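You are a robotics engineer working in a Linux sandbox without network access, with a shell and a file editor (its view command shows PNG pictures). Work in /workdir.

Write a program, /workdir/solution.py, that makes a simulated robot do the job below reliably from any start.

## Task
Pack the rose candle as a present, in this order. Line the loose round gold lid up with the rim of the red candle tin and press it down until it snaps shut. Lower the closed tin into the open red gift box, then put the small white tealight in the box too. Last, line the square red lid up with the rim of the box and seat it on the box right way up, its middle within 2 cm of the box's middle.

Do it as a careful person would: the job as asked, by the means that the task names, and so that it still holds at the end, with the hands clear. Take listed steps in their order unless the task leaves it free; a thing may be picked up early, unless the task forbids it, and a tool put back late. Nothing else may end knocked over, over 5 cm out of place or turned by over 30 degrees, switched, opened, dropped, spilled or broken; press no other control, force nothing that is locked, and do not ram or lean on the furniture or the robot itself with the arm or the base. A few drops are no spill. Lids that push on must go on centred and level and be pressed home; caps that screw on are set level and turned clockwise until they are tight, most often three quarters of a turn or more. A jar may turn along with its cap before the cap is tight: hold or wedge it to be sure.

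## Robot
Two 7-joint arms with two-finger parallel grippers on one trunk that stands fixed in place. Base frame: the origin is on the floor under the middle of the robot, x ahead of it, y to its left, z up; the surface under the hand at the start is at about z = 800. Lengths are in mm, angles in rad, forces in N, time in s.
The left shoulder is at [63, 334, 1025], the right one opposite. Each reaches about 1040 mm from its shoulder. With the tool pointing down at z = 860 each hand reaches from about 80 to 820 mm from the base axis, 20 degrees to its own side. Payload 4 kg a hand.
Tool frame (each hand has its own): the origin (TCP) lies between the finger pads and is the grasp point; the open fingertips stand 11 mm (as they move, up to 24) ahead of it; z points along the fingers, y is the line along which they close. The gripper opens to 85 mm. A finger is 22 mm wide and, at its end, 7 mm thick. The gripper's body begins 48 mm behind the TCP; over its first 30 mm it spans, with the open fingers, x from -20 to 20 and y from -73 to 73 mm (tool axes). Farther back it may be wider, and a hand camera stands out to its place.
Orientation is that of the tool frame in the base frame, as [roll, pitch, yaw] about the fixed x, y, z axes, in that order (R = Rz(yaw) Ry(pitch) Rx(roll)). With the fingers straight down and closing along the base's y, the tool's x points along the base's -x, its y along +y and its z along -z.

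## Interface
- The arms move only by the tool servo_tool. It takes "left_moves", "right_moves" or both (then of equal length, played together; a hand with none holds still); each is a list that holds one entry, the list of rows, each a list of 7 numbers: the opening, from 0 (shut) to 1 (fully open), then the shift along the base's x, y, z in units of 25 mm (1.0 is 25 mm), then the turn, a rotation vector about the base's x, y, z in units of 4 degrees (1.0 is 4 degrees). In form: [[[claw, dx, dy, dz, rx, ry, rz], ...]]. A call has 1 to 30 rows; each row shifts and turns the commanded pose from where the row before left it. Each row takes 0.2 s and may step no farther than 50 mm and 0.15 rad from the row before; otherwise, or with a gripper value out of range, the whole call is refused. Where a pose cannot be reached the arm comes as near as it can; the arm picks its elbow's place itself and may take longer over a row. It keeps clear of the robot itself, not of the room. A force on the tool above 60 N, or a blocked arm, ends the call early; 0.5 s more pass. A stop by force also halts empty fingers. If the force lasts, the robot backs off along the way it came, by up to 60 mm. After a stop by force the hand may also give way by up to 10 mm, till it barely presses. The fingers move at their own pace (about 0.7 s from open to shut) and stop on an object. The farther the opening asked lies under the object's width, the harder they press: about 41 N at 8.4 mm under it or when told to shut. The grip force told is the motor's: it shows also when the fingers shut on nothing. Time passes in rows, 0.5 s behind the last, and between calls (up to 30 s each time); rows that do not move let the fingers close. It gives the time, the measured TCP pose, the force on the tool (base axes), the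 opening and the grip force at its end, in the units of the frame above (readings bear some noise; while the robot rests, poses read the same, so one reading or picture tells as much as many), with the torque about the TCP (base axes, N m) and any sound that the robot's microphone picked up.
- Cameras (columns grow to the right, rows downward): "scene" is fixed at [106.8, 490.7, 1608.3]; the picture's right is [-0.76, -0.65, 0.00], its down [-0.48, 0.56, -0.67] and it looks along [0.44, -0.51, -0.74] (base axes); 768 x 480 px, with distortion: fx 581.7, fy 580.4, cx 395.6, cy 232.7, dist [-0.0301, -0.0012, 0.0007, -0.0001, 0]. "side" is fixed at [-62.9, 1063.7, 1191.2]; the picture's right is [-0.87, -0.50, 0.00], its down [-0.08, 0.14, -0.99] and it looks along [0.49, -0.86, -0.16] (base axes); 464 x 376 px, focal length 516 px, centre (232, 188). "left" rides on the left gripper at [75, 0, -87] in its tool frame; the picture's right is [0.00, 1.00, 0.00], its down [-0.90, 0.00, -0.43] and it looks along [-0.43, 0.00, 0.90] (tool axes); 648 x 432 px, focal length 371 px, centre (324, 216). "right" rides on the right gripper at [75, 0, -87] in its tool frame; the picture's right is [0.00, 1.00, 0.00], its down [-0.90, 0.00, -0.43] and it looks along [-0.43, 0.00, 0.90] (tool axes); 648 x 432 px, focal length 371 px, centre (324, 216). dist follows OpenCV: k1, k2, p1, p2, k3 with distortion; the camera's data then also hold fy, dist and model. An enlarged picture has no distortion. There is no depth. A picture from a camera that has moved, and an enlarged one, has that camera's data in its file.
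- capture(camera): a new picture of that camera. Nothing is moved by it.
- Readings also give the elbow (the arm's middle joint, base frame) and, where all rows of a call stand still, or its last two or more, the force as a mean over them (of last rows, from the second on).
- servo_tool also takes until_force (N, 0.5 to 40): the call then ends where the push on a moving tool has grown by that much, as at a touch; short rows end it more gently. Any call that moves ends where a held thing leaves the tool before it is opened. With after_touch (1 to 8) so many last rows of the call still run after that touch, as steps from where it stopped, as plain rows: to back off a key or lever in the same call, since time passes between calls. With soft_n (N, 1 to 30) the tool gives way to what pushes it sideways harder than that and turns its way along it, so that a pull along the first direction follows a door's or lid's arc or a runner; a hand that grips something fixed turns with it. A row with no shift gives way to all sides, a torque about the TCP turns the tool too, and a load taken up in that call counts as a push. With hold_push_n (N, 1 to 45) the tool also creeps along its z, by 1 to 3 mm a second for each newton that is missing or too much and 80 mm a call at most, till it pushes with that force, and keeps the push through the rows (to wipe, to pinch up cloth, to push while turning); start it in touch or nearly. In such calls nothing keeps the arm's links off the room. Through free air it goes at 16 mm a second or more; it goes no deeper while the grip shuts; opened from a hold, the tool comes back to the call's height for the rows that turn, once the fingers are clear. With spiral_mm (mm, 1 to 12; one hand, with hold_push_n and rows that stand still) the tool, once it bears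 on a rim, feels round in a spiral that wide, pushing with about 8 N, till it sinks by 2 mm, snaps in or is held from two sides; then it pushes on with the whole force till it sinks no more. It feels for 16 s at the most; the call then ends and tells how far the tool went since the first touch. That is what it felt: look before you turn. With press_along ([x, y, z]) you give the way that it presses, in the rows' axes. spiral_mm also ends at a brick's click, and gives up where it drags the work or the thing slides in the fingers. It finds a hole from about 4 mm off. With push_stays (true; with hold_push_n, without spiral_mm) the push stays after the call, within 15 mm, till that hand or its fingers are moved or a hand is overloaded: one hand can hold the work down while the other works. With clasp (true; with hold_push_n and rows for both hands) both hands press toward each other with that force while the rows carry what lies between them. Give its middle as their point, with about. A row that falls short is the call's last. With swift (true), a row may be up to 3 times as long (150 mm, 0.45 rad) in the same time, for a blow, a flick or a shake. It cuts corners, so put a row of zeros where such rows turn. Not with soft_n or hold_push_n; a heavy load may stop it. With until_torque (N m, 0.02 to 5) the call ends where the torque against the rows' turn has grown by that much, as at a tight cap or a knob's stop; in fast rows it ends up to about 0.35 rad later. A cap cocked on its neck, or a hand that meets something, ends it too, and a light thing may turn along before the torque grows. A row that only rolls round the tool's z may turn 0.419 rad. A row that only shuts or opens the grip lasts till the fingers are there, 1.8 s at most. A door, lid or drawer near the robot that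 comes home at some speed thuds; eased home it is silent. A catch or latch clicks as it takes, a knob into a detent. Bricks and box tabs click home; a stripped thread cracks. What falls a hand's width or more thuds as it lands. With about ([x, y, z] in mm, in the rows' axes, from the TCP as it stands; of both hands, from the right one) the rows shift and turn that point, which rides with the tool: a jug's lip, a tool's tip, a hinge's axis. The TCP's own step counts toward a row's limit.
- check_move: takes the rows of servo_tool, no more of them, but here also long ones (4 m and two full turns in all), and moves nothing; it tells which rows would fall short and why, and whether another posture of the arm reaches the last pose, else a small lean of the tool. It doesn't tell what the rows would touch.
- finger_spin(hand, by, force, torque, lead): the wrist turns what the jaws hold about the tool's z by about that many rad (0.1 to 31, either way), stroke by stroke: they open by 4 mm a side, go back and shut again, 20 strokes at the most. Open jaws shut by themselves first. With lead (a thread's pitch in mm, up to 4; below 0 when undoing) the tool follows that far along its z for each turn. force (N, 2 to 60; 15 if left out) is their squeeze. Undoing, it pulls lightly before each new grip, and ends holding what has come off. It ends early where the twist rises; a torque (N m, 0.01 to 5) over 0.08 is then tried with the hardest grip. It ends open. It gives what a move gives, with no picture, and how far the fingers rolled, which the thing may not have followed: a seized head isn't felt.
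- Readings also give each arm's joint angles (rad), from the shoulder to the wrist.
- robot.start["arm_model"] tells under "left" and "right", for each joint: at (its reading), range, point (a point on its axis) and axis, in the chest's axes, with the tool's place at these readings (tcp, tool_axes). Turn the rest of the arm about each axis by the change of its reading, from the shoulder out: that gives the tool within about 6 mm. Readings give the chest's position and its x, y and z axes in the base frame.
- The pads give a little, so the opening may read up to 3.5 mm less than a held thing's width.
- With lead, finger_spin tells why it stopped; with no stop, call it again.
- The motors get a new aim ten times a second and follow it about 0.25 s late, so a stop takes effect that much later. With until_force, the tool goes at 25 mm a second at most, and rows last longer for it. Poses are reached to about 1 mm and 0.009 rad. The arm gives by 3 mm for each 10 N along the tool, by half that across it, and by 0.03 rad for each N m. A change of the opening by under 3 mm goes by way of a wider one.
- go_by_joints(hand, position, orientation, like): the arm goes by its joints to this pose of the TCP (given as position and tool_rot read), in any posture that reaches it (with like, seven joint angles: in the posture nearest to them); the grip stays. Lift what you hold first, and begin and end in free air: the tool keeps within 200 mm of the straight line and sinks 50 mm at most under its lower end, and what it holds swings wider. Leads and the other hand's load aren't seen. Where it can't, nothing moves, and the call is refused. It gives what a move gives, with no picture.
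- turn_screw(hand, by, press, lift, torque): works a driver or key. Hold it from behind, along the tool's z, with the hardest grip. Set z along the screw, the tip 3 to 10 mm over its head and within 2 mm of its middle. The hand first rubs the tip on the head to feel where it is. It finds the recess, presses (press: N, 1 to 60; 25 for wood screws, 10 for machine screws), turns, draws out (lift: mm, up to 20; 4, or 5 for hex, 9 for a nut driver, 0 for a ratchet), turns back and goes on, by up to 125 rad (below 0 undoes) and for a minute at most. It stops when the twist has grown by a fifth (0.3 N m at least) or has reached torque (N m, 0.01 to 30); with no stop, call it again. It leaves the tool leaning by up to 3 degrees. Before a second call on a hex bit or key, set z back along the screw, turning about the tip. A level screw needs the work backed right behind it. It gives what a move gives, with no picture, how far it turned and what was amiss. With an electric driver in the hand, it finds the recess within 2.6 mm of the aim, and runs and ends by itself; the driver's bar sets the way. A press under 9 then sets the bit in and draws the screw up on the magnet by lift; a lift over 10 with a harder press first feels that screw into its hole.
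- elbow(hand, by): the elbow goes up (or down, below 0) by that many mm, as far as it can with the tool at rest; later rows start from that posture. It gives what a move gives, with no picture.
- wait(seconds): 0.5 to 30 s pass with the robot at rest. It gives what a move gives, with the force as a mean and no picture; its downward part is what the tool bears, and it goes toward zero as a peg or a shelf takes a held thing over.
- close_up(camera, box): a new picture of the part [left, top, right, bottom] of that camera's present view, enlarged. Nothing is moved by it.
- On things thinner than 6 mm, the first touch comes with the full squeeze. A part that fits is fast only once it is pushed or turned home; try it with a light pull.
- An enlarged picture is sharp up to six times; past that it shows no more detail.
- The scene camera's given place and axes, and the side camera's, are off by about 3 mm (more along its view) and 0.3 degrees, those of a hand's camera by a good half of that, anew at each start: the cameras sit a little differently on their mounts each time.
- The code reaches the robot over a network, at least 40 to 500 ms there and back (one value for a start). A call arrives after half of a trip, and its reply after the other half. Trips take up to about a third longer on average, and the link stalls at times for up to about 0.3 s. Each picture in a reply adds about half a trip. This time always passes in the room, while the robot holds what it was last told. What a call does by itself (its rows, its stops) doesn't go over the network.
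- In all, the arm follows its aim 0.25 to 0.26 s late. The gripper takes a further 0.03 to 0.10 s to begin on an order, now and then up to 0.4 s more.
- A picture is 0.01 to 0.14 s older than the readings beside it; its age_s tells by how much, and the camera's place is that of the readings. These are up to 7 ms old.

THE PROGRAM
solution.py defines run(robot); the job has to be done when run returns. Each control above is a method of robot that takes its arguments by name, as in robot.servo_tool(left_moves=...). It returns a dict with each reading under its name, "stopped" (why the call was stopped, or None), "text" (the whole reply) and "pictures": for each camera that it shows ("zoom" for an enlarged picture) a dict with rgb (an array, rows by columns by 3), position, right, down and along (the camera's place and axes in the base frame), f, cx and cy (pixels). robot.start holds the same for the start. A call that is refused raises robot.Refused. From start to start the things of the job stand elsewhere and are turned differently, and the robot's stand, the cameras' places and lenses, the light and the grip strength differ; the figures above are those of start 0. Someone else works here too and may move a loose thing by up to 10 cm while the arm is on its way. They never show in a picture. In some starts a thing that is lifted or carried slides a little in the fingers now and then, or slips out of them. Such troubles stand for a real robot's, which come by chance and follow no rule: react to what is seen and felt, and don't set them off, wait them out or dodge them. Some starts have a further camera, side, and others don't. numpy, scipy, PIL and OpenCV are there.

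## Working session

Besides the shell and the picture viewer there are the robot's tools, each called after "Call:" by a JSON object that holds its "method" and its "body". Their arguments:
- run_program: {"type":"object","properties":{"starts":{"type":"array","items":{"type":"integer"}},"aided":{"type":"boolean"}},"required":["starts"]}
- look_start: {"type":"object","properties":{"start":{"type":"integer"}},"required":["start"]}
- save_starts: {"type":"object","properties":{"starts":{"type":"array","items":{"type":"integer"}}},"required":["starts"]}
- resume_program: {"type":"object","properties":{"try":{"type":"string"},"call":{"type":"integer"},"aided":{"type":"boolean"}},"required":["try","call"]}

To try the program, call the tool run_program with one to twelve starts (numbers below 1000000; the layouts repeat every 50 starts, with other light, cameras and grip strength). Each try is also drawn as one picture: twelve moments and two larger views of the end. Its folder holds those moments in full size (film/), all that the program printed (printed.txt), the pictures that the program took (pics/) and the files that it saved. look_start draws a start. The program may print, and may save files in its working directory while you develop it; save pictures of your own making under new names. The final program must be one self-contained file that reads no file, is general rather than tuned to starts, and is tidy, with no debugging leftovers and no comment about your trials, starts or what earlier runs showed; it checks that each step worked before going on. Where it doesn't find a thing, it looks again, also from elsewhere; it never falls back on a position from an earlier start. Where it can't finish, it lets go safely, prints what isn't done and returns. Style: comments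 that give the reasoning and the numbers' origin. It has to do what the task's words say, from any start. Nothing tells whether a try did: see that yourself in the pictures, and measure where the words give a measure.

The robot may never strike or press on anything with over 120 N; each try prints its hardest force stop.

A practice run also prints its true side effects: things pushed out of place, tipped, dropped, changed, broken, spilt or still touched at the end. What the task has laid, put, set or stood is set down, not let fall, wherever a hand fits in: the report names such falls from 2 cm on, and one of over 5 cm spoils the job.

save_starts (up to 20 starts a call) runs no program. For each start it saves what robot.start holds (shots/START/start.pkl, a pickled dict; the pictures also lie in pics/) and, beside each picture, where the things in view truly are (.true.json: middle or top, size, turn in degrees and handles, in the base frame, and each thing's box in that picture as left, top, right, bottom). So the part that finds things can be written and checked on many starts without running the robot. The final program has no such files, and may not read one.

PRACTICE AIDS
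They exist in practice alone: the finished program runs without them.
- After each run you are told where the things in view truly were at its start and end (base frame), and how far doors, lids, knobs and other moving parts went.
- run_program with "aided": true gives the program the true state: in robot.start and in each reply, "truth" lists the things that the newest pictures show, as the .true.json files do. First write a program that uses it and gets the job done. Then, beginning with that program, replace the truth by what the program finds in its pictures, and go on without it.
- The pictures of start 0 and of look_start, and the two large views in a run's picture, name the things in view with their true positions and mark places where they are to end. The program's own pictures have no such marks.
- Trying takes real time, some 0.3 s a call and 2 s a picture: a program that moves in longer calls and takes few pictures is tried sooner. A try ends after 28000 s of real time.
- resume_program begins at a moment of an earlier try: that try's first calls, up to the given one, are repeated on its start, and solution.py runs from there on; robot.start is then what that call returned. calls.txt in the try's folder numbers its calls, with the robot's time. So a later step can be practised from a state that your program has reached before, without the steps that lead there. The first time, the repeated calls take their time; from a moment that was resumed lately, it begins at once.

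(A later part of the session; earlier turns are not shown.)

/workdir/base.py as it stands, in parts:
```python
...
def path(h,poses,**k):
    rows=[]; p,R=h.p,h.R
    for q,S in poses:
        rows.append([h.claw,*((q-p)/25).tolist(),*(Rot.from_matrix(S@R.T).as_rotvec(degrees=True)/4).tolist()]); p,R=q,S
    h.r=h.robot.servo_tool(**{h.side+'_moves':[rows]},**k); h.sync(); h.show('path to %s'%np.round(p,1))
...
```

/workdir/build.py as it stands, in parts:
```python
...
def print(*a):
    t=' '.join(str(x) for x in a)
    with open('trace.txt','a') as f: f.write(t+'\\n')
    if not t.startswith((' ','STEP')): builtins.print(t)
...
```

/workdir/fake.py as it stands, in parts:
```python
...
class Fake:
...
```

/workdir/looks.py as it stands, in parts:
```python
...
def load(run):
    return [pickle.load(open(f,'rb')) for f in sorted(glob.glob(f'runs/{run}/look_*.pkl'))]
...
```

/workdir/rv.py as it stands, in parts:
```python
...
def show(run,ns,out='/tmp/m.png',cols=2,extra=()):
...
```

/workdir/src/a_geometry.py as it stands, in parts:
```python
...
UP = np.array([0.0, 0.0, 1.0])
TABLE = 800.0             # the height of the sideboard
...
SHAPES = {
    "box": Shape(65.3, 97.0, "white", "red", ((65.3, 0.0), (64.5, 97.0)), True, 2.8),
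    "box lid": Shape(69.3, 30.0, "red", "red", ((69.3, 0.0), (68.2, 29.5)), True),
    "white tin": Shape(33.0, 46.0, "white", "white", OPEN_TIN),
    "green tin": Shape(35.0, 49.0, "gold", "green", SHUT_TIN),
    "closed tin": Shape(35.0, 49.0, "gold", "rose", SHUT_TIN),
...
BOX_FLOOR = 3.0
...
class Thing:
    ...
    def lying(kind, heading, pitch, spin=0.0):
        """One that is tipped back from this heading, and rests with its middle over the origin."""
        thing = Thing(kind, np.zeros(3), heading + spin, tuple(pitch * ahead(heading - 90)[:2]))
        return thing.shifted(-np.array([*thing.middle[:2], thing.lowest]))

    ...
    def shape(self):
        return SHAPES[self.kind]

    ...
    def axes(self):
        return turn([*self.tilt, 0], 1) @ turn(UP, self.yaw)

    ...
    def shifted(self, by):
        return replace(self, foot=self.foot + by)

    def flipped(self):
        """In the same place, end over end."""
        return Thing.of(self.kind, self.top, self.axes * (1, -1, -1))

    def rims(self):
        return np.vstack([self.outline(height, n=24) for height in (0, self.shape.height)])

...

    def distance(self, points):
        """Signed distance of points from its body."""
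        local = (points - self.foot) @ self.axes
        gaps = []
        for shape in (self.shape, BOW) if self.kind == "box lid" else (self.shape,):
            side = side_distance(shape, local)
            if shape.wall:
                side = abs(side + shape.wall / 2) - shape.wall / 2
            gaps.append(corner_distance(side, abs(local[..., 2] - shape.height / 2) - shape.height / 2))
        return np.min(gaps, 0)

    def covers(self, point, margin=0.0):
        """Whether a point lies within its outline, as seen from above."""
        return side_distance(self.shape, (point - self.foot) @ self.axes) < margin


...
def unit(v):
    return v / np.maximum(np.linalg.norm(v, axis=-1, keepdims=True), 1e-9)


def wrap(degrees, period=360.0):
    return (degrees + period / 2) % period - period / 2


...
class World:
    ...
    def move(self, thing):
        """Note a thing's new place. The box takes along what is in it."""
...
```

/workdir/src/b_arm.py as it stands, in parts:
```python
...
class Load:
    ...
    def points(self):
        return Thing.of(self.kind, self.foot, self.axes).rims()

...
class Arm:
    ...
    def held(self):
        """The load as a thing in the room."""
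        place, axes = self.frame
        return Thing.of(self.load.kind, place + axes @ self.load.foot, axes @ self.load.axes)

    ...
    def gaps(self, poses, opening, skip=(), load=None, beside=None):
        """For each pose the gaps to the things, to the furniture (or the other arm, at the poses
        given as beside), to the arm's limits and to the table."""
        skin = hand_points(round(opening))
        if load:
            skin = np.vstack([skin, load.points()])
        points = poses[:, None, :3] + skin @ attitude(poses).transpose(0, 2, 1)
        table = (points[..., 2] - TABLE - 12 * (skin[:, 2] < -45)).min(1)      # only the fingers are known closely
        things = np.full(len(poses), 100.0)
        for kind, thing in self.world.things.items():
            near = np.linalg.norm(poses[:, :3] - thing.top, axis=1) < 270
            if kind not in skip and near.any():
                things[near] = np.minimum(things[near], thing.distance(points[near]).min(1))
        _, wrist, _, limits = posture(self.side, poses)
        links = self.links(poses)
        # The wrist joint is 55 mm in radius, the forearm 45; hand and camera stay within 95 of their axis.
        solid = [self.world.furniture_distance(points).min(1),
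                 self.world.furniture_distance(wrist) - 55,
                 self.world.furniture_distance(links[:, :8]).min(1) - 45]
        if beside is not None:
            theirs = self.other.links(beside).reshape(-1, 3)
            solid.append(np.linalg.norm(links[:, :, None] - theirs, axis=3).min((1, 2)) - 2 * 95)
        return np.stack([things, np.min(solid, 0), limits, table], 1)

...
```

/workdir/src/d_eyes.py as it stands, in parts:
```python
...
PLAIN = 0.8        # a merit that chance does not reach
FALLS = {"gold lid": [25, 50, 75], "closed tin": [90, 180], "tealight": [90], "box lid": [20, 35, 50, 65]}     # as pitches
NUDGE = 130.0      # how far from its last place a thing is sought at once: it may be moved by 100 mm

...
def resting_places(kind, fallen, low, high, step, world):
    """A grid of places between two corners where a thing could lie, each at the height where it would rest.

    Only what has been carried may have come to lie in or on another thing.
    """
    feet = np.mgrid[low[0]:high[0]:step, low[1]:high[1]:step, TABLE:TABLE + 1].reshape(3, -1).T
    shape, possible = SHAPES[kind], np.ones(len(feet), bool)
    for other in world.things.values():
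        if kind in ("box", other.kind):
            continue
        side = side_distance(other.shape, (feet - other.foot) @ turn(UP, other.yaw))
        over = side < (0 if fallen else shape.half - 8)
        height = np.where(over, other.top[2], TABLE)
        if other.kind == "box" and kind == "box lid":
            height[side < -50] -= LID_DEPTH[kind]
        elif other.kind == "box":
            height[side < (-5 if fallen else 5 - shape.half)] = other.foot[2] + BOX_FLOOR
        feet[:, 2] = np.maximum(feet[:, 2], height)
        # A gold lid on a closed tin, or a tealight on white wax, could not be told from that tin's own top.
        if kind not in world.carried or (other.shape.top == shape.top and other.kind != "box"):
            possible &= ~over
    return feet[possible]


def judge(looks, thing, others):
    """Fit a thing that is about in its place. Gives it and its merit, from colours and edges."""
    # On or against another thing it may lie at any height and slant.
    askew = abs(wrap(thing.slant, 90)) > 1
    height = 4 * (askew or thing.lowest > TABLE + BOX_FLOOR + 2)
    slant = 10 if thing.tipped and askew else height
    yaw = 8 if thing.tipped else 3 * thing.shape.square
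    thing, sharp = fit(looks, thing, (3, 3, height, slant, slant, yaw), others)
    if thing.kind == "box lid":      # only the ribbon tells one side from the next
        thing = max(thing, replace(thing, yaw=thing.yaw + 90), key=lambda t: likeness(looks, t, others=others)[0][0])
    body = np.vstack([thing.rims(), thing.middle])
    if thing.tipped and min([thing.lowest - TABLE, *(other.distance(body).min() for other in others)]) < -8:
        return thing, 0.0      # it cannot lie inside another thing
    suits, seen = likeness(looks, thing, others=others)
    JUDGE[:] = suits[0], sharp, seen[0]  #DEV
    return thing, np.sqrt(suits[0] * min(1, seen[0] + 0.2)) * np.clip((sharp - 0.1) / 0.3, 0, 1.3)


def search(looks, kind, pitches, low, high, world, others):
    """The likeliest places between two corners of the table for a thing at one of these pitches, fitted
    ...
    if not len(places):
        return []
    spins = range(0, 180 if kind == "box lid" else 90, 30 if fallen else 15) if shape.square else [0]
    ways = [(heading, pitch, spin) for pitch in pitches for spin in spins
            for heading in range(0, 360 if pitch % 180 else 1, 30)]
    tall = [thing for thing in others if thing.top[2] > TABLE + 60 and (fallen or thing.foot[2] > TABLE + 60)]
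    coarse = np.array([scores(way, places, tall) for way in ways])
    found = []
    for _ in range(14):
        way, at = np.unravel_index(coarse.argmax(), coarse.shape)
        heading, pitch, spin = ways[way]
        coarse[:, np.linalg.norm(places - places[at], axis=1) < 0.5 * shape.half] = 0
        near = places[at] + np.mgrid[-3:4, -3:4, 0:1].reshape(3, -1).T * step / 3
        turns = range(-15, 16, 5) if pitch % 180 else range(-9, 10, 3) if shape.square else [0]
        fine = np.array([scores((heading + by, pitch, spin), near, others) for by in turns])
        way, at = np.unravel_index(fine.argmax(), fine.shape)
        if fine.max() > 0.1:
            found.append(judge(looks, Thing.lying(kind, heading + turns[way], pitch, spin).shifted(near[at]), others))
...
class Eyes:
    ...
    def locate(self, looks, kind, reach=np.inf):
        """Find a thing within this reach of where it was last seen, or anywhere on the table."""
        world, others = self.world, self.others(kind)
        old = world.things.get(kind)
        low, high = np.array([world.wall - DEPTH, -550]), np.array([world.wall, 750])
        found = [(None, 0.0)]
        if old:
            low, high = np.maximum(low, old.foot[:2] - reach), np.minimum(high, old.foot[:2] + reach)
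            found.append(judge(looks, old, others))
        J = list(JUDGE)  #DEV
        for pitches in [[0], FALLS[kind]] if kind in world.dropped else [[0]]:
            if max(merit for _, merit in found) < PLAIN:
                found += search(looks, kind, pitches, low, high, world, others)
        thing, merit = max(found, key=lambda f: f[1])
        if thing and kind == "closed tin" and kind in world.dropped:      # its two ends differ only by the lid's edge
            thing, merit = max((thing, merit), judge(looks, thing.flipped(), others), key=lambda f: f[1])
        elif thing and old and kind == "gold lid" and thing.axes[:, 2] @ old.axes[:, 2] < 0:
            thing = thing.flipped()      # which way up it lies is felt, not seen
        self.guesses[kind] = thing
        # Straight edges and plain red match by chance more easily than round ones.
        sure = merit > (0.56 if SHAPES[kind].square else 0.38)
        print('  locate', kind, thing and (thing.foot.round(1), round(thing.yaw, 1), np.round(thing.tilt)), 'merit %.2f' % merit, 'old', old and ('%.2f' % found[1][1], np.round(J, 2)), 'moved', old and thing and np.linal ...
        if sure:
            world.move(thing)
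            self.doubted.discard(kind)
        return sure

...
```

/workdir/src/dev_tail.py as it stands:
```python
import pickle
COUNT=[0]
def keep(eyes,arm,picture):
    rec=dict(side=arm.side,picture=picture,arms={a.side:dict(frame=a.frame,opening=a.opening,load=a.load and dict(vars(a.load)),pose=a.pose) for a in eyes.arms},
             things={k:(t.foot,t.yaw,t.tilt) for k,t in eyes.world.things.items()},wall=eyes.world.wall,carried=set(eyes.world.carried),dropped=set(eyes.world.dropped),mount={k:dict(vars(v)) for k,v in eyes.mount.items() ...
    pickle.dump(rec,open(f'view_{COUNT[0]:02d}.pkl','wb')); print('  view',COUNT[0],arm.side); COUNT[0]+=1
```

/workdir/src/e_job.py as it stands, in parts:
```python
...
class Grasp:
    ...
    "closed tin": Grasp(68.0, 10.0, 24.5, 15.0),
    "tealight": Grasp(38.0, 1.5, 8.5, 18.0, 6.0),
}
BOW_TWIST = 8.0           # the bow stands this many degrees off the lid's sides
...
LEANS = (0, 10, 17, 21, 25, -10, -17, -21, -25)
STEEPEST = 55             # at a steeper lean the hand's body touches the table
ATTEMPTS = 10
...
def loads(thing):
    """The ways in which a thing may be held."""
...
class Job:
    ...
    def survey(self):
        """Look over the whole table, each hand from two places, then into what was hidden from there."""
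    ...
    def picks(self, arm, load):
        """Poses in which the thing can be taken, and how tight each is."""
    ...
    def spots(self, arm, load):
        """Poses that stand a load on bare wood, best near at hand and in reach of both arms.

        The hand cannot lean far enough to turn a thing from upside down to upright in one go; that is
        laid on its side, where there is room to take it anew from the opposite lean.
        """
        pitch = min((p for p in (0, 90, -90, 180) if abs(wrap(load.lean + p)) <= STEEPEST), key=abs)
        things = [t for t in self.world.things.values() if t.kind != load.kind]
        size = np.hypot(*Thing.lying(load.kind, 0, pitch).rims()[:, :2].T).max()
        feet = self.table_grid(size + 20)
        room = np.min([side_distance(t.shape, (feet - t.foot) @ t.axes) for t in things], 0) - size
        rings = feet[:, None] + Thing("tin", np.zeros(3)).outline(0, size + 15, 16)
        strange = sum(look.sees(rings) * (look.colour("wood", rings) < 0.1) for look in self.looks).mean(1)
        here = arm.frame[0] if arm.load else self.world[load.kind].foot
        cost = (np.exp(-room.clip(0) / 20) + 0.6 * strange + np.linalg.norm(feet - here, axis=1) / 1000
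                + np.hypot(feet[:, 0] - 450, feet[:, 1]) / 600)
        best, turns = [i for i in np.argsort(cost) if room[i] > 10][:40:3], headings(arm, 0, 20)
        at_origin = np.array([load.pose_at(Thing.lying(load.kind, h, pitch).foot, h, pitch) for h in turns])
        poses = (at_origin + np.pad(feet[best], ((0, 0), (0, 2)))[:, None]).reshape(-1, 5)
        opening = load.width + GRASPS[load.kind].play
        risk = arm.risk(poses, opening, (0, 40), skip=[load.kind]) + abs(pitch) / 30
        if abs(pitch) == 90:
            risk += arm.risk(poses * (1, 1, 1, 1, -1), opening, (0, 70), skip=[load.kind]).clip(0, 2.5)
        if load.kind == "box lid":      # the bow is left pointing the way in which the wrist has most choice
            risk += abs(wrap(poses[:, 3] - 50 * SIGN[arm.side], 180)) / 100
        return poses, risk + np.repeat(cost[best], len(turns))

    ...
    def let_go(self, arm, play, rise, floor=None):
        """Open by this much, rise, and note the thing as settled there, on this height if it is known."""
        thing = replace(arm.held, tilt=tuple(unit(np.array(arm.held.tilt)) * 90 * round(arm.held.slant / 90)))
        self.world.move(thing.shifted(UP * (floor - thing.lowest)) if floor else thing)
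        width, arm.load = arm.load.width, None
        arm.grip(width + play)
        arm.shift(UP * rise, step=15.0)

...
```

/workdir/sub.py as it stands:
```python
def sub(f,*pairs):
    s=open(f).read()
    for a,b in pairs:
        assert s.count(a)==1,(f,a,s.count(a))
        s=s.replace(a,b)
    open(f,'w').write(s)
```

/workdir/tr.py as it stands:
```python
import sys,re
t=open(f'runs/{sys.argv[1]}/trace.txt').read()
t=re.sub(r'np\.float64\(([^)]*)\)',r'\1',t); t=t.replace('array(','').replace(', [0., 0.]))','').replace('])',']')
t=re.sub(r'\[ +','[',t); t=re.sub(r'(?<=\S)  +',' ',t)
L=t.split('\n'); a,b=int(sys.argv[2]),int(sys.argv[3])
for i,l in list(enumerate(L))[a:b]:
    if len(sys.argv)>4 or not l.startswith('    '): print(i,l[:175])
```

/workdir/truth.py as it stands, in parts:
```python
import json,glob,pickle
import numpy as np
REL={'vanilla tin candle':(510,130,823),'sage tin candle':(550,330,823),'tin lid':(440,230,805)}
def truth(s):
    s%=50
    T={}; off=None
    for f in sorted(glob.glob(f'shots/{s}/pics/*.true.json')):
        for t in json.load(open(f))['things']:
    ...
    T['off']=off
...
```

```bash
cd /workdir; python3 tr.py 022_start50 256 410 | grep -v "locate \(box\|white\|green\|tin\)\|wall\|UNW" | cut -c1-140; python3 tr.py 022_start54 148 260 | grep -v "locate \(box\|white\|green\|tin\|teal\)\|wall\|UNW\|view" | cut -c1-140
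```

```text
256 Setback: DROP tealight at row 9 of 16, [541. 72. 937.].
263   view 34 left
266   view 35 left
270   view 36 right
273   view 37 right
280   locate tealight ([666.2, 46. , 803. ], 0.0 merit 0.24 old None moved None NOT SURE
281 LOOK AGAIN ['tealight'] [666.19309407 46.0040551 803. ]
283   view 38 left
290   locate tealight ([534.1, 673.6, 800. ], 0.0 merit 0.26 old None moved None NOT SURE
291 LOOK AGAIN ['tealight'] [740. 65.7898916 800. ]
293   view 39 left
299   locate tealight ([534.1, 673.6, 800. ], 0.0 merit 0.26 old None moved None NOT SURE
300 LOOK AGAIN ['tealight'] [647.86106463 78.10586856 800. ]
302   view 40 left
308   locate tealight ([543.9, 73.1, 819. ], -44.7, [-63., -64.]) merit 0.46 old None moved None 
309 STEP put_tealight_in_box
310   plan tealight right 1.28 [526. 91. 828. -225. -45.] [466. 0. 825. -220. 45.]
313   view 41 right
314   locate tealight ([541.3, 77.7, 800. ], 0.0 merit 0.28 old ('0.13', [0.02, 0.4 , 0.97]) moved 19.7 NOT SURE
316   view 42 right
317   locate tealight ([592.9, 51. , 918.5], 114.1, [88., 40.]) merit 0.58 old ('0.11', [0.02, 0.34, 1. ]) moved 113.0 
318   plan tealight left 4.04 [590. 58. 928. 114. -38.] [464. 43. 828. 80. -45.]
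323   view 43 left
324   locate tealight ([529.8, 84.5, 800. ], 0.0 merit 0.22 old ('0.09', [0.17, 0.24, 0. ]) moved 138.3 NOT SURE
326   view 44 left
327   locate tealight ([682.3, 138. , 887.9], 0.0, [2., -3.]) merit 0.66 old ('0.21', [0.18, 0.25, 1. ]) moved 128.5 
328   plan tealight left 0.84 [673. 135. 915. 196. -28.] [453. 0. 828. 220. -25.]
331   view 45 left
332   locate tealight ([615.2, 126.1, 845.9], 0.0, [7., 4.]) merit 0.37 old ('0.35', [0.36, 0.28, 1. ]) moved 80.0 NOT SURE
334   view 46 left
335   locate tealight ([688.3, 136.4, 877. ], -0.1, [9., 0.]) merit 0.55 old ('0.55', [0.61, 0.31, 0.88]) moved 12.5 
336   plan tealight left 1.0 [680. 136. 905. 186. -25.] [453. 0. 828. 220. -25.]
339   view 47 left
340   locate tealight ([621.2, 125.3, 851.6], -0.1, [5., 6.]) merit 0.41 old ('0.00', [0.41, 0.07, 0.75]) moved 72.6 
341   plan tealight left 0.6 [620. 125. 879. 196. -6.] [456. 5. 827. 200. -10.]
344   view 48 left
345   locate tealight ([709.3, 68.2, 841.9], -0.2, [-1., -13.]) merit 0.53 old ('0.32', [0.26, 0.29, 0.92]) moved 105.4 
346 Setback: the tealight does not stay in one place.
353   view 49 left
356   view 50 left
361   view 51 right
364   view 52 right
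371   locate tealight ([668.4, 45.9, 803. ], 0.0 merit 0.24 old ('0.04', [0.38, 0.12, 2.92]) moved 60.7 NOT SURE
372 STEP put_tealight_in_box
373   plan tealight left 1.5 [700. 69. 868. -4. 23.] [458. 5. 827. 20. 10.]
376   view 53 left
377   locate tealight ([662. , 42.8, 838.6], -0.1, [1., 4.]) merit 0.20 old ('0.14', [0.35, 0.17, 1. ]) moved 53.7 NOT SURE
379   view 54 left
380   locate tealight ([596.1, 25.4, 887.6], -0.1, [-7., 14.]) merit 0.44 old ('0.07', [0.45, 0.13, 0.92]) moved 129.4 
381   plan tealight left 1.23 [598. 26. 915. 26. 19.] [457. 2. 827. 40. 35.]
384   view 55 left
385   locate tealight ([681.8, 44.3, 803. ], 0.0 merit 0.53 old ('0.43', [0.54, 0.28, 1. ]) moved 121.9 
386   plan tealight right 1.58 [680. 38. 831. -104. -21.] [464. -0. 828. -60. -21.]
390   view 56 right
391   locate tealight ([712.2, 9.7, 819. ], -80.7, [-89., -15.]) merit 0.26 old ('0.09', [0.36, 0.15, 1. ]) moved 48.8 NOT SURE
392 STEP put_lid_on_box
393   plan box lid right 0.65 [530. -226. 859. -165. 21.] [619. 69. 930. 19. 21.]
396   view 57 right
400   view 58 right
148 Setback: DROP closed tin at row 9 of 18, [537. 32. 974.].
170   locate closed tin ([550.1, 35.4, 800. ], 0.0 merit 0.66 old None moved None 
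172 STEP put_tin_in_box
173   plan closed tin left 0.35 [550. 35. 849. 47. 0.] [468. -44. 852. 87. 0.]
177   locate closed tin ([550.2, 36.3, 800. ], 0.0 merit 0.79 old ('0.79', [0.57, 0.42, 1.12]) moved 0.9 
181   locate closed tin ([550.4, 36.9, 800. ], 0.0 merit 1.04 old ('1.04', [0.76, 0.46, 1. ]) moved 0.6 
189 Setback: the closed tin slipped out of the fingers.
211   locate closed tin ([533.8, 61.6, 800. ], 0.0 merit 0.63 old None moved None 
213 STEP put_tin_in_box
214   plan closed tin left 0.4 [534. 62. 849. 247. 0.] [468. -44. 852. 267. 0.]
218   locate closed tin ([534.2, 62.7, 800. ], 0.0 merit 0.70 old ('0.69', [0.48, 0.4 , 1.25]) moved 1.2 
222   locate closed tin ([534.5, 62.4, 800. ], 0.0 merit 0.76 old ('0.76', [0.5 , 0.42, 1.3 ]) moved 0.4 
231   in hand closed tin foot change [0.1 -0. -0.4] lean -0.3 twist -0.0 tilt [-0.1 -0.1] sharp 0.51 suits 0.65
240   set down: met True short 1.2
244   locate closed tin ([467.7, -44.3, 803. ], -92.5 merit 1.06 old ('1.06', [0.66, 0.5 , 1.21]) moved 0.4 
247 STEP put_tealight_in_box
248   plan tealight left 0.06 [607. 200. 825. 178. 0.] [468. -44. 877. 178. 0.]
259   plan tealight left 0.12 [664. 202. 827. 178. -10.] [465. -44. 879. 178. -10.]
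```

```bash
cd /workdir; python3 rv.py 022_start50 41 42 35 45
```

```text
(no output)
```

View /tmp/m.png

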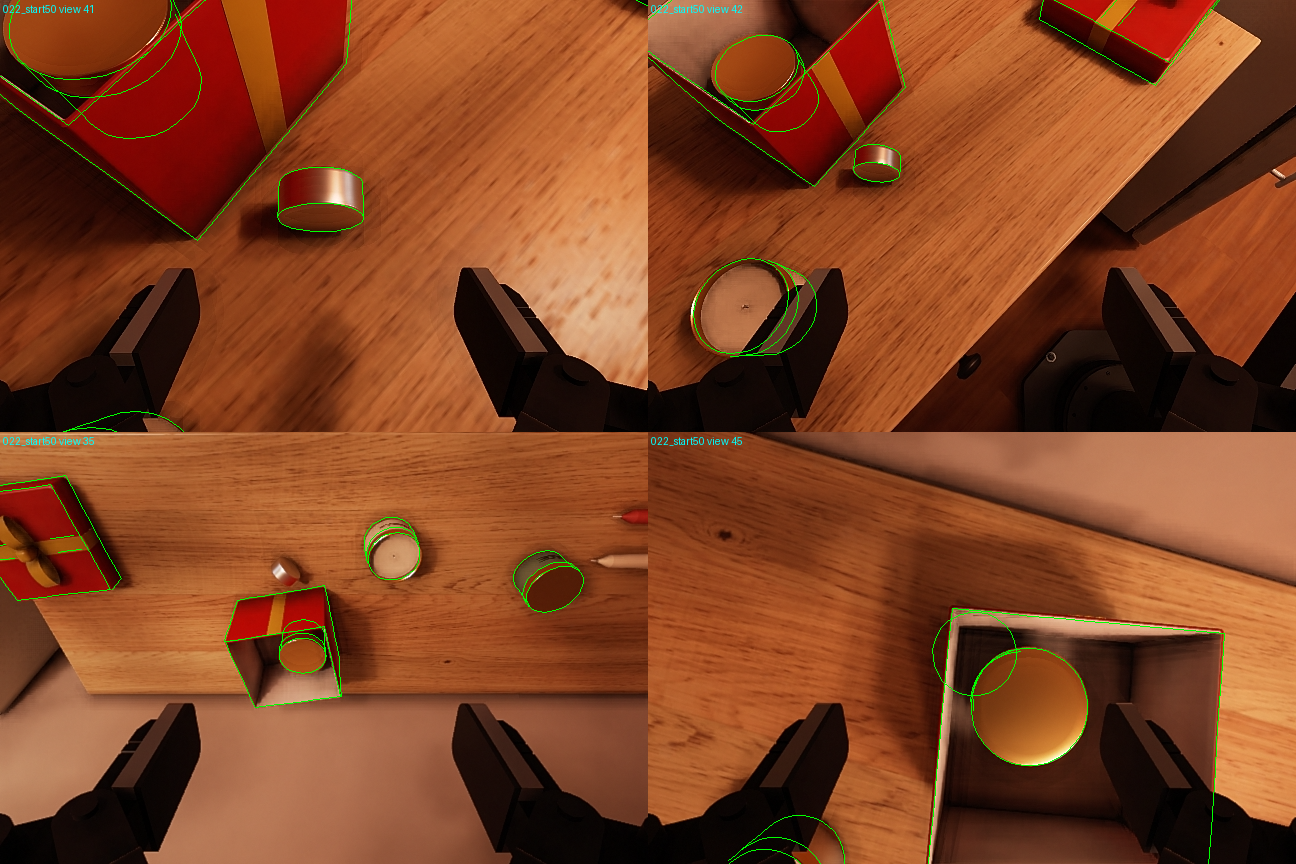

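```bash
cd /workdir; python3 tr.py 021_start51 456 560 | grep "locate teal\|Setb" | cut -c1-140; echo; cat runs/015_*/trace.txt runs/020_*/trace.txt runs/021_start5[34]/trace.txt runs/022_start54/trace.txt | grep "locate tealight" | python3 -c "
import sys,re
a=[];b=[]
for l in sys.stdin:
    m=re.search(r'array\(\[([^]]*)\]',l)
    if not m: continue
    z=float(m[1].split(',')[2]); v=float(re.search(r'merit (\S+)',l)[1])
    (a if z<801 else b).append((v,z))
print(sorted(v for v,z in a)); print(sorted(b))"
```

```text
456 Setback: DROP tealight at row 12 of 13, [525. -40. 957.].
481   locate tealight ([570.1, 138.2, 833.6], 0.0, [3., -8.]) merit 0.99 old None moved None 
483 Setback: neither hand has room to move the tealight.
504   locate tealight ([566.7, 139.7, 835.5], 0.0, [-3., -9.]) merit 0.76 old ('0.47', [0.54, 0.29, 3. ]) moved 4.1 
506 Setback: neither hand has room to move the tealight.
527   locate tealight ([566.6, 138.7, 837.9], 0.0, [-18., -24.]) merit 0.35 old ('0.35', [0.5 , 0.25, 3. ]) moved 2.6 NOT SURE
528   locate tealight ([566.6, 138.7, 837.9], 0.0, [-18., -24.]) merit 0.35 old ('0.35', [0.5 , 0.25, 3. ]) moved 2.6 NOT SURE
530 Setback: neither hand has room to move the tealight.
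552   locate tealight ([568.7, 140.2, 834. ], 0.0, [1., -10.]) merit 0.78 old ('0.40', [0.5 , 0.27, 3. ]) moved 2.5 
554 Setback: neither hand has room to move the tealight.

[0.52, 0.77, 0.92, 0.92, 0.94, 0.96, 0.99, 1.01, 1.01, 1.02, 1.02, 1.03, 1.03, 1.04, 1.05, 1.05, 1.06, 1.08, 1.11, 1.12, 1.12, 1.12, 1.13, 1.13, 1.13, 1.14, 1.14, 1.15, 1.15, 1.15, 1.15, 1.15, 1.15, 1.15, 1.16, 1.16, 1.16, 1.17, 1.17, 1.17, 1.17, 1.18, 1.18, 1.18, 1.18, 1.18, 1.18, 1.18, 1.19, 1.19, 1.19, 1.19, 1.19, 1.19, 1.19, 1.19, 1.19, 1.19, 1.19, 1.19, 1.19, 1.19, 1.19, 1.19, 1.2, 1.2, 1.2, 1.2, 1.2, 1.2, 1.2, 1.2, 1.2, 1.2, 1.2, 1.2, 1.2, 1.2, 1.2, 1.2, 1.2, 1.2, 1.2, 1.2, 1.2, 1.2, 1.2, 1.2, 1.2, 1.21, 1.21, 1.21, 1.21, 1.21, 1.21, 1.21, 1.21, 1.22, 1.22, 1.22, 1.22, 1.22, 1.22, 1.22, 1.23, 1.24, 1.24, 1.24, 1.24, 1.24, 1.24, 1.24, 1.25, 1.25, 1.25, 1.26, 1.26, 1.26, 1.26, 1.26, 1.26, 1.26, 1.26, 1.26]
[(1.03, 850.2), (1.06, 852.9), (1.07, 849.5), (1.08, 849.8), (1.09, 847.6), (1.1, 850.5), (1.1, 851.0), (1.11, 851.1), (1.13, 853.1), (1.14, 852.2), (1.14, 853.6), (1.15, 847.2), (1.18, 847.1), (1.18, 848.3), (1.18, 850.3), (1.19, 851.0), (1.19, 851.7), (1.19, 851.9), (1.19, 853.0), (1.19, 853.1), (1.19, 853.4), (1.19, 853.7), (1.2, 851.7), (1.2, 852.3), (1.2, 853.9)]
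```

```bash
cd /workdir; export OMP_NUM_THREADS=1; python3 - <<'E'
from sub import sub
sub('src/a_geometry.py',
('''    def flipped(self):''','''    def settled(self, floor=None):
        """As it comes to rest on its foot, its side or its top; on this height, if that is known."""
        tipping = np.degrees(np.arctan2(2 * self.shape.half, self.shape.height))
        slant = 0 if self.slant < tipping else 90 if self.slant < 180 - tipping else 180
        thing = replace(self, tilt=tuple(unit(np.array(self.tilt)) * slant))
        return thing.shifted(UP * (floor - thing.lowest)) if floor else thing

    def flipped(self):'''),
('''    def distance(self, points):
        """Signed distance of points from its body."""''','''    def distance(self, points, hollow=True):
        """Signed distance of points from its body, which may be taken as filled."""'''),
('''                side = abs(side + shape.wall / 2) - shape.wall / 2''','''                side = np.where(hollow, abs(side + shape.wall / 2) - shape.wall / 2, side)'''))
sub('src/b_arm.py',
('''                things[near] = np.minimum(things[near], thing.distance(points[near]).min(1))''',
'''                # Only a hand that is over the box may reach into it; else its thin wall could pass between the points.
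                hollow = thing.covers(poses[near, None, :3])
                things[near] = np.minimum(things[near], thing.distance(points[near], hollow).min(1))'''))
sub('src/d_eyes.py',
('''FALLS = {"gold lid": [25, 50, 75], "closed tin": [90, 180], "tealight": [90], "box lid": [20, 35, 50, 65]}     # as pitches
''','''# The least merit to be believed. Plain red and plain white match by chance more easily than a tin does.
SURE = dict.fromkeys(SHAPES, 0.38) | {"box": 0.56, "box lid": 0.56, "tealight": 0.62}
# The pitches at which a thing is sought after a fall. An overturned tealight is all mirror and does not show.
FALLS = {"gold lid": [25, 50, 75], "closed tin": [90, 180], "box lid": [20, 35, 50, 65]}
'''),
('''            height[side < (-5 if fallen else 5 - shape.half)] = other.foot[2] + BOX_FLOOR
''','''            inside = side < (-5 if fallen else 5 - shape.half)
            height[inside] = other.foot[2] + BOX_FLOOR
            possible &= inside | ~over      # nothing smaller stays on its rim
'''),
('''    if thing.kind == "box lid":      # only the ribbon''','''    if askew and abs(wrap(thing.slant, 90)) < 9 and thing.lowest < TABLE + 9 and not thing.shape.square:
        return judge(looks, thing.settled(TABLE), others)      # it leans on nothing after all
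    if thing.kind == "box lid":      # only the ribbon'''),
('''[[0], FALLS[kind]] if kind in world.dropped else [[0]]:''','''[[0], FALLS[kind]] if kind in world.dropped & set(FALLS) else [[0]]:'''),
('''        # Straight edges and plain red match by chance more easily than round ones.
        sure = merit > (0.56 if SHAPES[kind].square else 0.38)
''','''        sure = merit > SURE[kind]
'''),
("    for _ in range(14):\n","    for _ in range(20):\n"))
sub('src/e_job.py',
('''    "tealight": Grasp(38.0, 1.5, 8.5, 18.0, 6.0),
''',''),
('''STEEPEST = 55             # at a steeper lean the hand's body touches the table''','''STEEPEST = 55.5           # at a steeper lean the hand's body touches the table'''),
('''        The hand cannot lean far enough to turn a thing from upside down to upright in one go; that is
        laid on its side, where there is room to take it anew from the opposite lean.
        """
        pitch = min((p for p in (0, 90, -90, 180) if abs(wrap(load.lean + p)) <= STEEPEST), key=abs)
''','''        From one steepest lean to the other the hand turns a thing by 110 degrees. From upside down that
        takes the gold lid past its tipping point; the tin is laid on its side, to be taken anew.
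        """
        halfway = 70 if load.kind == "gold lid" else 90
        pitch = min((p for p in (0, halfway, -halfway, 180) if abs(wrap(load.lean + p)) <= STEEPEST), key=abs)
'''),
('''rims()[:, :2].T).max()
''','''rims()[:, :2].T).max() + 30 * (pitch == abs(70))
'''.replace('pitch == abs(70)','abs(pitch) == 70')),
('''        thing = replace(arm.held, tilt=tuple(unit(np.array(arm.held.tilt)) * 90 * round(arm.held.slant / 90)))
        self.world.move(thing.shifted(UP * (floor - thing.lowest)) if floor else thing)
''','''        self.world.move(arm.held.settled(floor))
'''))
E
sed -n 1,200p fake.py | grep -n "FALL" ; cat t_fall.py | head -40
```

```text
24:FALL=eval(os.environ.get('FALL','None'))
70:            if a['held'] and FALL and a['held'][0]==FALL[0].replace('closed tin','gold lid') and s.closed==(FALL[0]!='gold lid') and not s.fell and row[1]**2+row[2]**2>.2:
71:                s.fell=True; k=FALL[0]; rng=np.random.default_rng(s.i); a['held']=None; a['op']=0
73:                    t=Thing.lying(k,rng.uniform(0,360),FALL[1]).shifted([*(a['p'][:2]+rng.normal(0,60,2)),800])
130:            if r[3][bool(FALL):]!=['The present is packed.'] or r[5] or len(sys.argv)>2: print(*r,flush=True)
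"""t_fall.py RUN kind views... : search with the thing taken as dropped"""
from rv import *
import time,d_eyes
def go(run,kind,ns,out='/tmp/m.png',keep_old=False,crop=True):
    from PIL import Image,ImageDraw
    S=[state(run,n) for n in ns]; w,arms,e,_,_=S[-1]; looks=[s[3] for s in S]
    w.dropped={kind}; w.carried=w.carried|{kind}
    if not keep_old: w.things.pop(kind,None)
    t0=time.time(); d_eyes.print=lambda *a:0
    allf=[]; s0=d_eyes.search
    def s1(*a): f=s0(*a); allf.extend(f); return f
    d_eyes.search=s1; ok=e.locate(looks,kind,130 if keep_old else np.inf); d_eyes.search=s0
    t=e.guesses[kind]
    allf.sort(key=lambda f:-f[1])
    print(run,kind,ns,'sure' if ok else 'NOT', t and (t.middle.round(1),round(t.slant),round(azimuth(t.axes[:,2])),'low %.1f'%t.lowest,'m %.2f'%judge(looks,t,e.others(kind))[1],np.array(JUDGE).round(2).tolist()),'%.0fs'%(time.time()-t0))
    print('    ',' | '.join('%s s%d %.2f'%(f.middle.round(),f.slant,m) for f,m in allf[:4]))
    ims=[]
    for s in S:
        look=s[3]; im=Image.fromarray(s[4]['picture']['rgb'])
        if t is None: continue
        c=look.camera.project(t.middle); r=look.camera.f*2.2*t.shape.half/np.linalg.norm(t.middle-look.camera.place)
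        if not (0<c[0]<648 and 0<c[1]<432): continue
        box=(c[0]-r,c[1]-r,c[0]+r,c[1]+r); im=im.transform((216,216),Image.EXTENT,[v+.5 for v in box],Image.BICUBIC); d=ImageDraw.Draw(im)
        for sg in edges(t,look.camera.place):
            p=(look.camera.project(sg)-box[:2])*216/(2*r); d.point([tuple(q) for q in p]+[tuple(p.mean(0))],fill=(0,255,0))
        ims.append(im)
    return ims
def sheet(rows,out='/tmp/m.png'):
    from PIL import Image
    W=Image.new('RGB',(216*max(1,max(len(r) for r in rows)),216*len(rows)))
    for j,r in enumerate(rows):
        for i,im in enumerate(r): W.paste(im,(216*i,216*j))
    W.save(out)
def _go(a): return go(*a)
def many(jobs):
    from multiprocessing import Pool
    sheet(Pool(2).map(_go,jobs,1))
if __name__=='__main__': sheet([go(sys.argv[1],sys.argv[2],[int(a) for a in sys.argv[3:]])])
```

```bash
cd /workdir; export OMP_NUM_THREADS=1; python3 - <<'E'
from sub import sub
sub('src/d_eyes.py',
('''    slant = 10 if thing.tipped and askew else height
''','''    slant = 10 if thing.tipped and askew else height * (thing.kind in FALLS)
'''))
E
sed -n 1,135p fake.py
```

```text
"""Kinematic stand-in for the robot: exercises planning and logic only."""
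import pickle,sys,time,os,traceback
import numpy as np
import solution as S
from solution import *
from truth import truth
from builtins import print
NM={'tin':'rose tin candle','box':'gift box','tealight':'tealight','box lid':'box lid','white tin':'vanilla tin candle','green tin':'sage tin candle','gold lid':'tin lid'}
CZ={'tin':23,'box':48,'tealight':8.4,'box lid':26,'white tin':23,'green tin':23,'gold lid':5.3}
def layout(i):
    T=truth(i%20); off=T['off']; th={}
    for k,n in NM.items():
        if n in T: th[k]=Thing(k,np.array([*T[n]['centre'][:2],800.]),T[n]['yaw'])
    if i>=20:
        rng=np.random.default_rng(i); wall=800+off[0]
        for k in('box','box lid','tin','tealight'): th.pop(k)
        for k,(x0,x1,y0,y1) in {'box':(85,300,-140,0),'box lid':(100,260,-345,-215),'tin':(38,365,50,450),'tealight':(25,290,-160,230)}.items():
            while True:
                t=Thing(k,np.array([380+off[0]+rng.uniform(x0,x1),off[1]+rng.uniform(y0,y1),800]),rng.uniform(-180,180))
                if k=='tin' and t.foot[1]>340+off[1] and t.foot[0]<590+off[0]: continue
                if all(o.distance(t.outline(5)).min()>16 and np.linalg.norm(o.foot-t.foot)>o.shape.half+t.shape.half for o in th.values()) and t.foot[0]<790: break
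            th[k]=t
    return th,800+off[0]
FALL=eval(os.environ.get('FALL','None'))
class Fake:
    class Refused(Exception): pass
    def __init__(s,i):
        s.start=pickle.load(open(f'shots/{i%20}/start.pkl','rb')); s.th,s.wall=layout(i); s.t=0; s.calls=0; s.i=i; s.fell=False
        s.st={}; s.closed=False; s.low=[100,100,100]
        for d in SIGN:
            a=Arm(s,d,None); s.st[d]=dict(p=a.frame[0],R=a.frame[1],h=a.pose[3],op=85.,held=None,q7=s.start[d+'_joint angles'][6])
        s.start['truth']=s.truth()
        for d in SIGN: s.start[d+'_joint angles']=[0]*6+[s.start[d+'_joint angles'][6]]
    def truth(s):
        return [dict(name=NM[k],centre=list((t.foot+UP*CZ[k]).round(1)),yaw=round(t.yaw,1),tilt=0,foot_top_z=[round(t.foot[2],1),0]) for k,t in s.th.items()]
    def reply(s,**k):
        r=dict(stopped=None,time=s.t,text='')
        for d,a in s.st.items():
            r.update({d+'_position':list(a['p']),d+'_tool_rot':list(Rotation.from_matrix(a['R']).as_euler('xyz')),d+'_opening':a['op'],d+'_force':[0,0,a.get('F',0)-(1.5 if a['held'] and s.closed and a['held'][0]=='gold lid' else 0)],d+'_joint angles':[0]*6+[a['q7']]})
        r.update(k); return r
    def wait(s,seconds): return s.reply()
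    def capture(s,camera):
        pic=dict(s.start['pictures'][camera]); pic['rgb']=pic['rgb'][:1,:1]
        return dict(pictures={camera:pic},truth=s.truth())
    def near(s,k,p,d): return np.hypot(*(s.th[k].foot-p)[:2])<d
    def support(s,k,foot,tilted):
        if k=='gold lid' and s.closed: return 38+(803 if s.near('box',foot,45) else 800)
        if k=='gold lid' and s.near('tin',foot,15): return 846 if tilted else 839.5
        if k=='tealight' and s.near('tin',foot,30): return s.th['tin'].foot[2]+49
        if k=='box lid' and s.near('box',foot,20): return 897 if tilted else 870.5
        return 800
    def servo_tool(s,left_moves=None,right_moves=None,**o):
        d='left' if left_moves else 'right'; rows=(left_moves or right_moves)[0]; a=s.st[d]; s.calls+=1; a['F']=0
        assert 1<=len(rows)<=30
        if 'hold_push_n' in o:
            if not s.closed and s.near('tin',a['p'],25) and s.near('tin',s.th['gold lid'].foot,5):
                s.closed=True; s.th['gold lid']=replace(s.th['gold lid'],foot=s.th['tin'].foot+UP*38); return s.reply(heard='snap')
            return s.reply()
        for row in rows:
            assert np.linalg.norm(row[1:4])*25<=50 and np.radians(np.linalg.norm(row[4:])*4)<=.15 and 0<=row[0]<=1,row
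            s.t+=.2; a['p']=a['p']+np.array(row[1:4])*25; a['R']=Rotation.from_rotvec(np.array(row[4:])*4,degrees=True).as_matrix()@a['R']
            R=a['R']; a['h']+=wrap(np.degrees(np.arctan2(-R[0,1],R[1,1]))-a['h'])
            pose=np.array([[*a['p'],a['h'],np.degrees(np.arctan2(R[:,2]@ahead(a['h']),-R[2,2]))]])
            _,_,roll,room=posture(d,pose); a['q7']=np.radians(180-roll[0])
            want=row[0]*85
            if a['held'] and want>a['op']+1:
                k=a['held'][0]; a['held']=None; t=s.th[k]
                if t.slant<15: s.th[k]=replace(t,tilt=(0.,0.))
                if s.th['tin'].slant<15: s.th['tin']=replace(s.th['tin'],tilt=(0.,0.))
            if a['held'] and FALL and a['held'][0]==FALL[0].replace('closed tin','gold lid') and s.closed==(FALL[0]!='gold lid') and not s.fell and row[1]**2+row[2]**2>.2:
                s.fell=True; k=FALL[0]; rng=np.random.default_rng(s.i); a['held']=None; a['op']=0
                for _ in range(10000):
                    t=Thing.lying(k,rng.uniform(0,360),FALL[1]).shifted([*(a['p'][:2]+rng.normal(0,60,2)),800])
                    if s.wall-400<t.foot[0]<s.wall-50 and all(o.distance(t.rims()).min()>5 and not o.covers(t.middle) for n,o in s.th.items() if n!=k and not(s.closed and n in('tin','gold lid'))): break
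                if k=='closed tin': s.th['tin']=replace(t,kind='tin'); s.th['gold lid']=replace(t,kind='gold lid',foot=t.foot+38*t.axes[:,2])
                else: s.th[k]=t
                return s.reply(stopped='left the tool')
            if not a['held']:
                for k,w,z in (('gold lid',70,5),('tealight',38,9),('box lid',18,40)):
                    t=s.th[k]
                    if s.closed and k=='gold lid' and t.slant>15: z=-13.5
                    if want<w<=a['op'] and np.linalg.norm(t.foot+t.axes[:,2]*z-a['p']-R[:,2]*(fingertip(w)-7))<(30 if w==18 else 16):
                        a['held']=(k,(t.foot-a['p'])@R,R.T@t.axes); a['op']=w
                if not a['held']: a['op']=want
            if a['held']:
                k,f,A=a['held']; W=R@A; foot=a['p']+R@f; z=s.support(k,foot,W[2,2]<.9995)
                if W[2,2]<.9: z=800+foot[2]-(Thing.of('closed tin',foot-38*W[:,2],W) if s.closed and k=='gold lid' else Thing.of(k,foot,W)).lowest
                hit=foot[2]<z and 'until_force' in o and row[3]<0 and not np.any(np.abs(row[4:])>1e-3)
                if hit: a['p']=a['p']+UP*(z-foot[2]); foot[2]=z
                s.th[k]=Thing.of(k,foot,W)
                if k=='gold lid' and s.closed: s.th['tin']=Thing.of('tin',foot-W[:,2]*38,W)
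                if k=='gold lid' and not s.closed and foot[2]<843 and s.near('tin',foot,15): s.th['tin']=Thing('tin',np.array([*foot[:2],800]))
                if k=='box lid' and foot[2]<890 and s.near('box',foot,15): s.th['box']=replace(s.th['box'],foot=np.array([*foot[:2],800]))
                if hit: return s.reply(stopped='touch as was asked')
            elif 'until_force' in o and a['op']<1 and s.near('gold lid',a['p'],30):
                low=a['p'][2]+24.2*R[2,2]-11*abs(R[2,0]); z=s.th['gold lid'].top[2]+(s.th['gold lid'].slant>170)
                if low<z: a['p']=a['p']+UP*(z-low); return s.reply(stopped='touch as was asked')
        return s.reply()
class NoLook:
    def sees(s,p,o=()): return np.zeros(p.shape[:-1])
    def colour(s,n,p): return np.ones(p.shape[:-1])
class StubEyes:
    def __init__(s,robot,world,arms):
        s.r,s.world,s.arms=robot,world,arms; world.wall=robot.wall
        s.mount={a.side:Camera.of(robot.start['pictures'][a.side]).seen_from(*a.frame) for a in arms}; s.doubted=set()
    def look(s,arm): return NoLook()
    def true(s,k):
        th=s.r.th
        t=replace(th['tin'],kind=k) if k=='closed tin' else th[k]
        old=s.world.things.get(k)
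        if k=='gold lid' and (t.axes[:,2]@(old.axes[:,2] if old else UP))<0: t=t.flipped()
        return t
    def find(s,kind,*arms): s.world.move(s.true(kind)); return s.world[kind]
    def take_stock(s,looks):
        for k in SHAPES:
            if k not in (('tin','gold lid') if s.world.snapped else ('closed tin',)): s.world.things[k]=s.true(k)
        return []
S.Eyes=StubEyes; S.find_wall=lambda looks:None
def one(i):
    log=[]; S.print=lambda *a:log.append(' '.join(map(str,a)))
    f=Fake(i); t0=time.time()
    try: S.run(f)
    except Exception: log.append(traceback.format_exc())
    open(f'/tmp/fake_{i}.txt','w').write('\n'.join(log))
    return i,round(time.time()-t0),round(f.t),[l for l in log if not l.startswith((' ','STEP'))],sum(l.startswith('  set aside') for l in log),[round(t.slant) for t in f.th.values() if t.slant>5]
if __name__=='__main__':
    from multiprocessing import Pool
    with Pool(2) as p:
        for r in p.imap(one,eval(sys.argv[1])):
            if r[3][bool(FALL):]!=['The present is packed.'] or r[5] or len(sys.argv)>2: print(*r,flush=True)
```

```bash
cd /workdir; export OMP_NUM_THREADS=1; python3 - <<'E'
from sub import sub
sub('fake.py',("                if t.slant<15: s.th[k]=replace(t,tilt=(0.,0.))\n","                if t.slant<15: s.th[k]=replace(t,tilt=(0.,0.))\n                elif k=='gold lid' and not s.closed: s.th[k]=t.settled(800).shifted(unit(-t.axes[:,2]*(1,1,0))*28*(t.slant<100))\n"))
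E
python3 build.py; FALL="('gold lid',180)" python3 fake.py "range(0,10)" v; FALL="('closed tin',90)" python3 fake.py "range(0,8)" v;  python3 fake.py "range(0,20)"
```

```text
0 135 355 ['Setback: the gold lid slipped out of the fingers.', 'Setback: no grip brings the gold lid to its place.', 'Setback: no grip brings the gold lid to its place.', 'Setback: no grip brings the gold lid to its place.', 'Setback: no grip brings the gold lid to its place.', 'Not done: close tin, put tin in box, put tealight in box, put lid on box'] 20 [180]
1 92 348 ['Setback: the gold lid slipped out of the fingers.', 'Setback: no grip brings the gold lid to its place.', 'Setback: no grip brings the gold lid to its place.', 'Setback: no grip brings the gold lid to its place.', 'Setback: no grip brings the gold lid to its place.', 'Not done: close tin, put tin in box, put tealight in box, put lid on box'] 20 [180]
2 124 352 ['Setback: the gold lid slipped out of the fingers.', 'Setback: no grip brings the gold lid to its place.', 'Setback: no grip brings the gold lid to its place.', 'Setback: no grip brings the gold lid to its place.', 'Setback: no grip brings the gold lid to its place.', 'Not done: close tin, put tin in box, put tealight in box, put lid on box'] 20 [180]
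3 113 355 ['Setback: the gold lid slipped out of the fingers.', 'Setback: no grip brings the gold lid to its place.', 'Setback: no grip brings the gold lid to its place.', 'Setback: no grip brings the gold lid to its place.', 'Setback: no grip brings the gold lid to its place.', 'Not done: close tin, put tin in box, put tealight in box, put lid on box'] 20 [180]
4 94 347 ['Setback: the gold lid slipped out of the fingers.', 'Setback: no grip brings the gold lid to its place.', 'Setback: no grip brings the gold lid to its place.', 'Setback: no grip brings the gold lid to its place.', 'Setback: no grip brings the gold lid to its place.', 'Not done: close tin, put tin in box, put tealight in box, put lid on box'] 20 [180]
5 110 350 ['Setback: the gold lid slipped out of the fingers.', 'Setback: no grip brings the gold lid to its place.', 'Setback: no grip brings the gold lid to its place.', 'Setback: no grip brings the gold lid to its place.', 'Setback: no grip brings the gold lid to its place.', 'Not done: close tin, put tin in box, put tealight in box, put lid on box'] 20 [180]
6 152 350 ['Setback: the gold lid slipped out of the fingers.', 'Setback: no grip brings the gold lid to its place.', 'Setback: no grip brings the gold lid to its place.', 'Setback: no grip brings the gold lid to its place.', 'Setback: no grip brings the gold lid to its place.', 'Not done: close tin, put tin in box, put tealight in box, put lid on box'] 20 [180]
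7 118 362 ['Setback: the gold lid slipped out of the fingers.', 'Setback: no grip brings the gold lid to its place.', 'Setback: no grip brings the gold lid to its place.', 'Setback: no grip brings the gold lid to its place.', 'Setback: no grip brings the gold lid to its place.', 'Not done: close tin, put tin in box, put tealight in box, put lid on box'] 20 [180]
8 107 361 ['Setback: the gold lid slipped out of the fingers.', 'Setback: no grip brings the gold lid to its place.', 'Setback: no grip brings the gold lid to its place.', 'Setback: no grip brings the gold lid to its place.', 'Setback: no grip brings the gold lid to its place.', 'Not done: close tin, put tin in box, put tealight in box, put lid on box'] 20 [180]
9 72 350 ['Setback: the gold lid slipped out of the fingers.', 'Setback: no grip brings the gold lid to its place.', 'Setback: no grip brings the gold lid to its place.', 'Setback: no grip brings the gold lid to its place.', 'Setback: no grip brings the gold lid to its place.', 'Not done: close tin, put tin in box, put tealight in box, put lid on box'] 20 [180]
Still running in the background as job /tmp/bash_jobs.1000/1749c5bd65a0 (pid 6939).
```

```bash
cd /workdir; kill -- -$(cat /tmp/bash_jobs.1000/1749c5bd65a0/pid); grep -v "^    " /tmp/fake_9.txt | head -14 | cut -c1-140
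```

```text
STEP close_tin
  plan gold lid left 0.19 [540. 280. 820.  80.  17.] [758. 312. 859.  40.  17.]
Setback: the gold lid slipped out of the fingers.
STEP close_tin
  plan gold lid left 0.12 [627. 257. 817. 250.   0.] [627. 257. 817. 250.   0.]
  press: proud -10.0
  plan gold lid left 6.7 [625. 255. 818. 240.   5.] [532. 284. 818. 240.   5.]
  set aside gold lid [532. 284. 818. 240.   5.] short 0.0
  plan gold lid left 6.62 [532. 284. 818. 240.   5.] [532. 284. 818. 240.   5.]
  set aside gold lid [532. 284. 818. 240.   5.] short 0.0
  plan gold lid left 6.62 [532. 284. 818. 240.   5.] [532. 284. 818. 240.   5.]
  set aside gold lid [532. 284. 818. 240.   5.] short 0.0
  plan gold lid left 6.62 [532. 284. 818. 240.   5.] [532. 284. 818. 240.   5.]
  set aside gold lid [532. 284. 818. 240.   5.] short 0.0
```

```bash
cd /workdir; export OMP_NUM_THREADS=1; cat > /tmp/t5.py <<'E'
import sys; sys.path.insert(0,'/workdir')
from fake import *
S.print=lambda *a:0
f=Fake(9); j=Job(f); j.survey(); w=j.world
w.move(Thing.lying('gold lid',30,180).shifted([532,284,800])); arm=j.arms[0]
for load in loads(w['gold lid']):
    if abs(load.lean)>=115:
        p,r=j.picks(arm,load); q,s=j.spots(arm,load)
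        print(load.lean,len(p),r.min().round(2) if len(p) else None,q[s.argmin()].round(),s.min().round(2), len(p) and arm.gaps(p[len(p)//2:][:1],85,skip=['gold lid']).round(1))
E
python3 /tmp/t5.py
```

```text
-175 47 0.03 [529. 290. 818. 180.   5.] 6.56 [[ 42.  179.7  60.8   5.9]]
-165 47 0.03 [532. 293. 819. 140.  15.] 6.56 [[ 26.2 156.4  92.4   5.7]]
-155 47 0.04 [535. 289. 820. 260.  25.] 6.56 [[ 16.1 150.2  64.5   5.4]]
-145 47 0.03 [535. 291. 820. 280.  35.] 6.56 [[ 16.5 134.2  33.1   4.9]]
-135 47 inf [532. 293. 820. -40.  45.] inf [[ 8.2 90.2 -0.6 -6.1]]
-125 47 inf [558. 303. 836. 120. -55.] 3.34 [[  0.5  53.2 -49.1 -28.5]]
-115 0 None [558. 303. 839. 120. -45.] 3.28 0
115 0 None [558. 303. 839. 300.  45.] 3.28 0
125 47 0.06 [554. 300. 836. -40.  55.] inf [[  54.8  235.9 -124.2    3.6]]
135 47 0.04 [534. 294. 820. 100. -45.] 6.57 [[  52.5  234.8 -120.     4.3]]
145 47 0.03 [535. 291. 820.  80. -35.] 6.56 [[  49.9  244.1 -111.5    4.9]]
155 47 0.03 [535. 291. 820. 280. -25.] 6.56 [[ 47.6 247.5 -33.5   5.4]]
165 47 0.03 [533. 286. 819.  60. -15.] 6.56 [[ 45.5 242.6  -2.7   5.7]]
175 47 0.04 [530. 286. 818.  40.  -5.] 6.56 [[ 37.5 201.2  31.5   5.9]]
```

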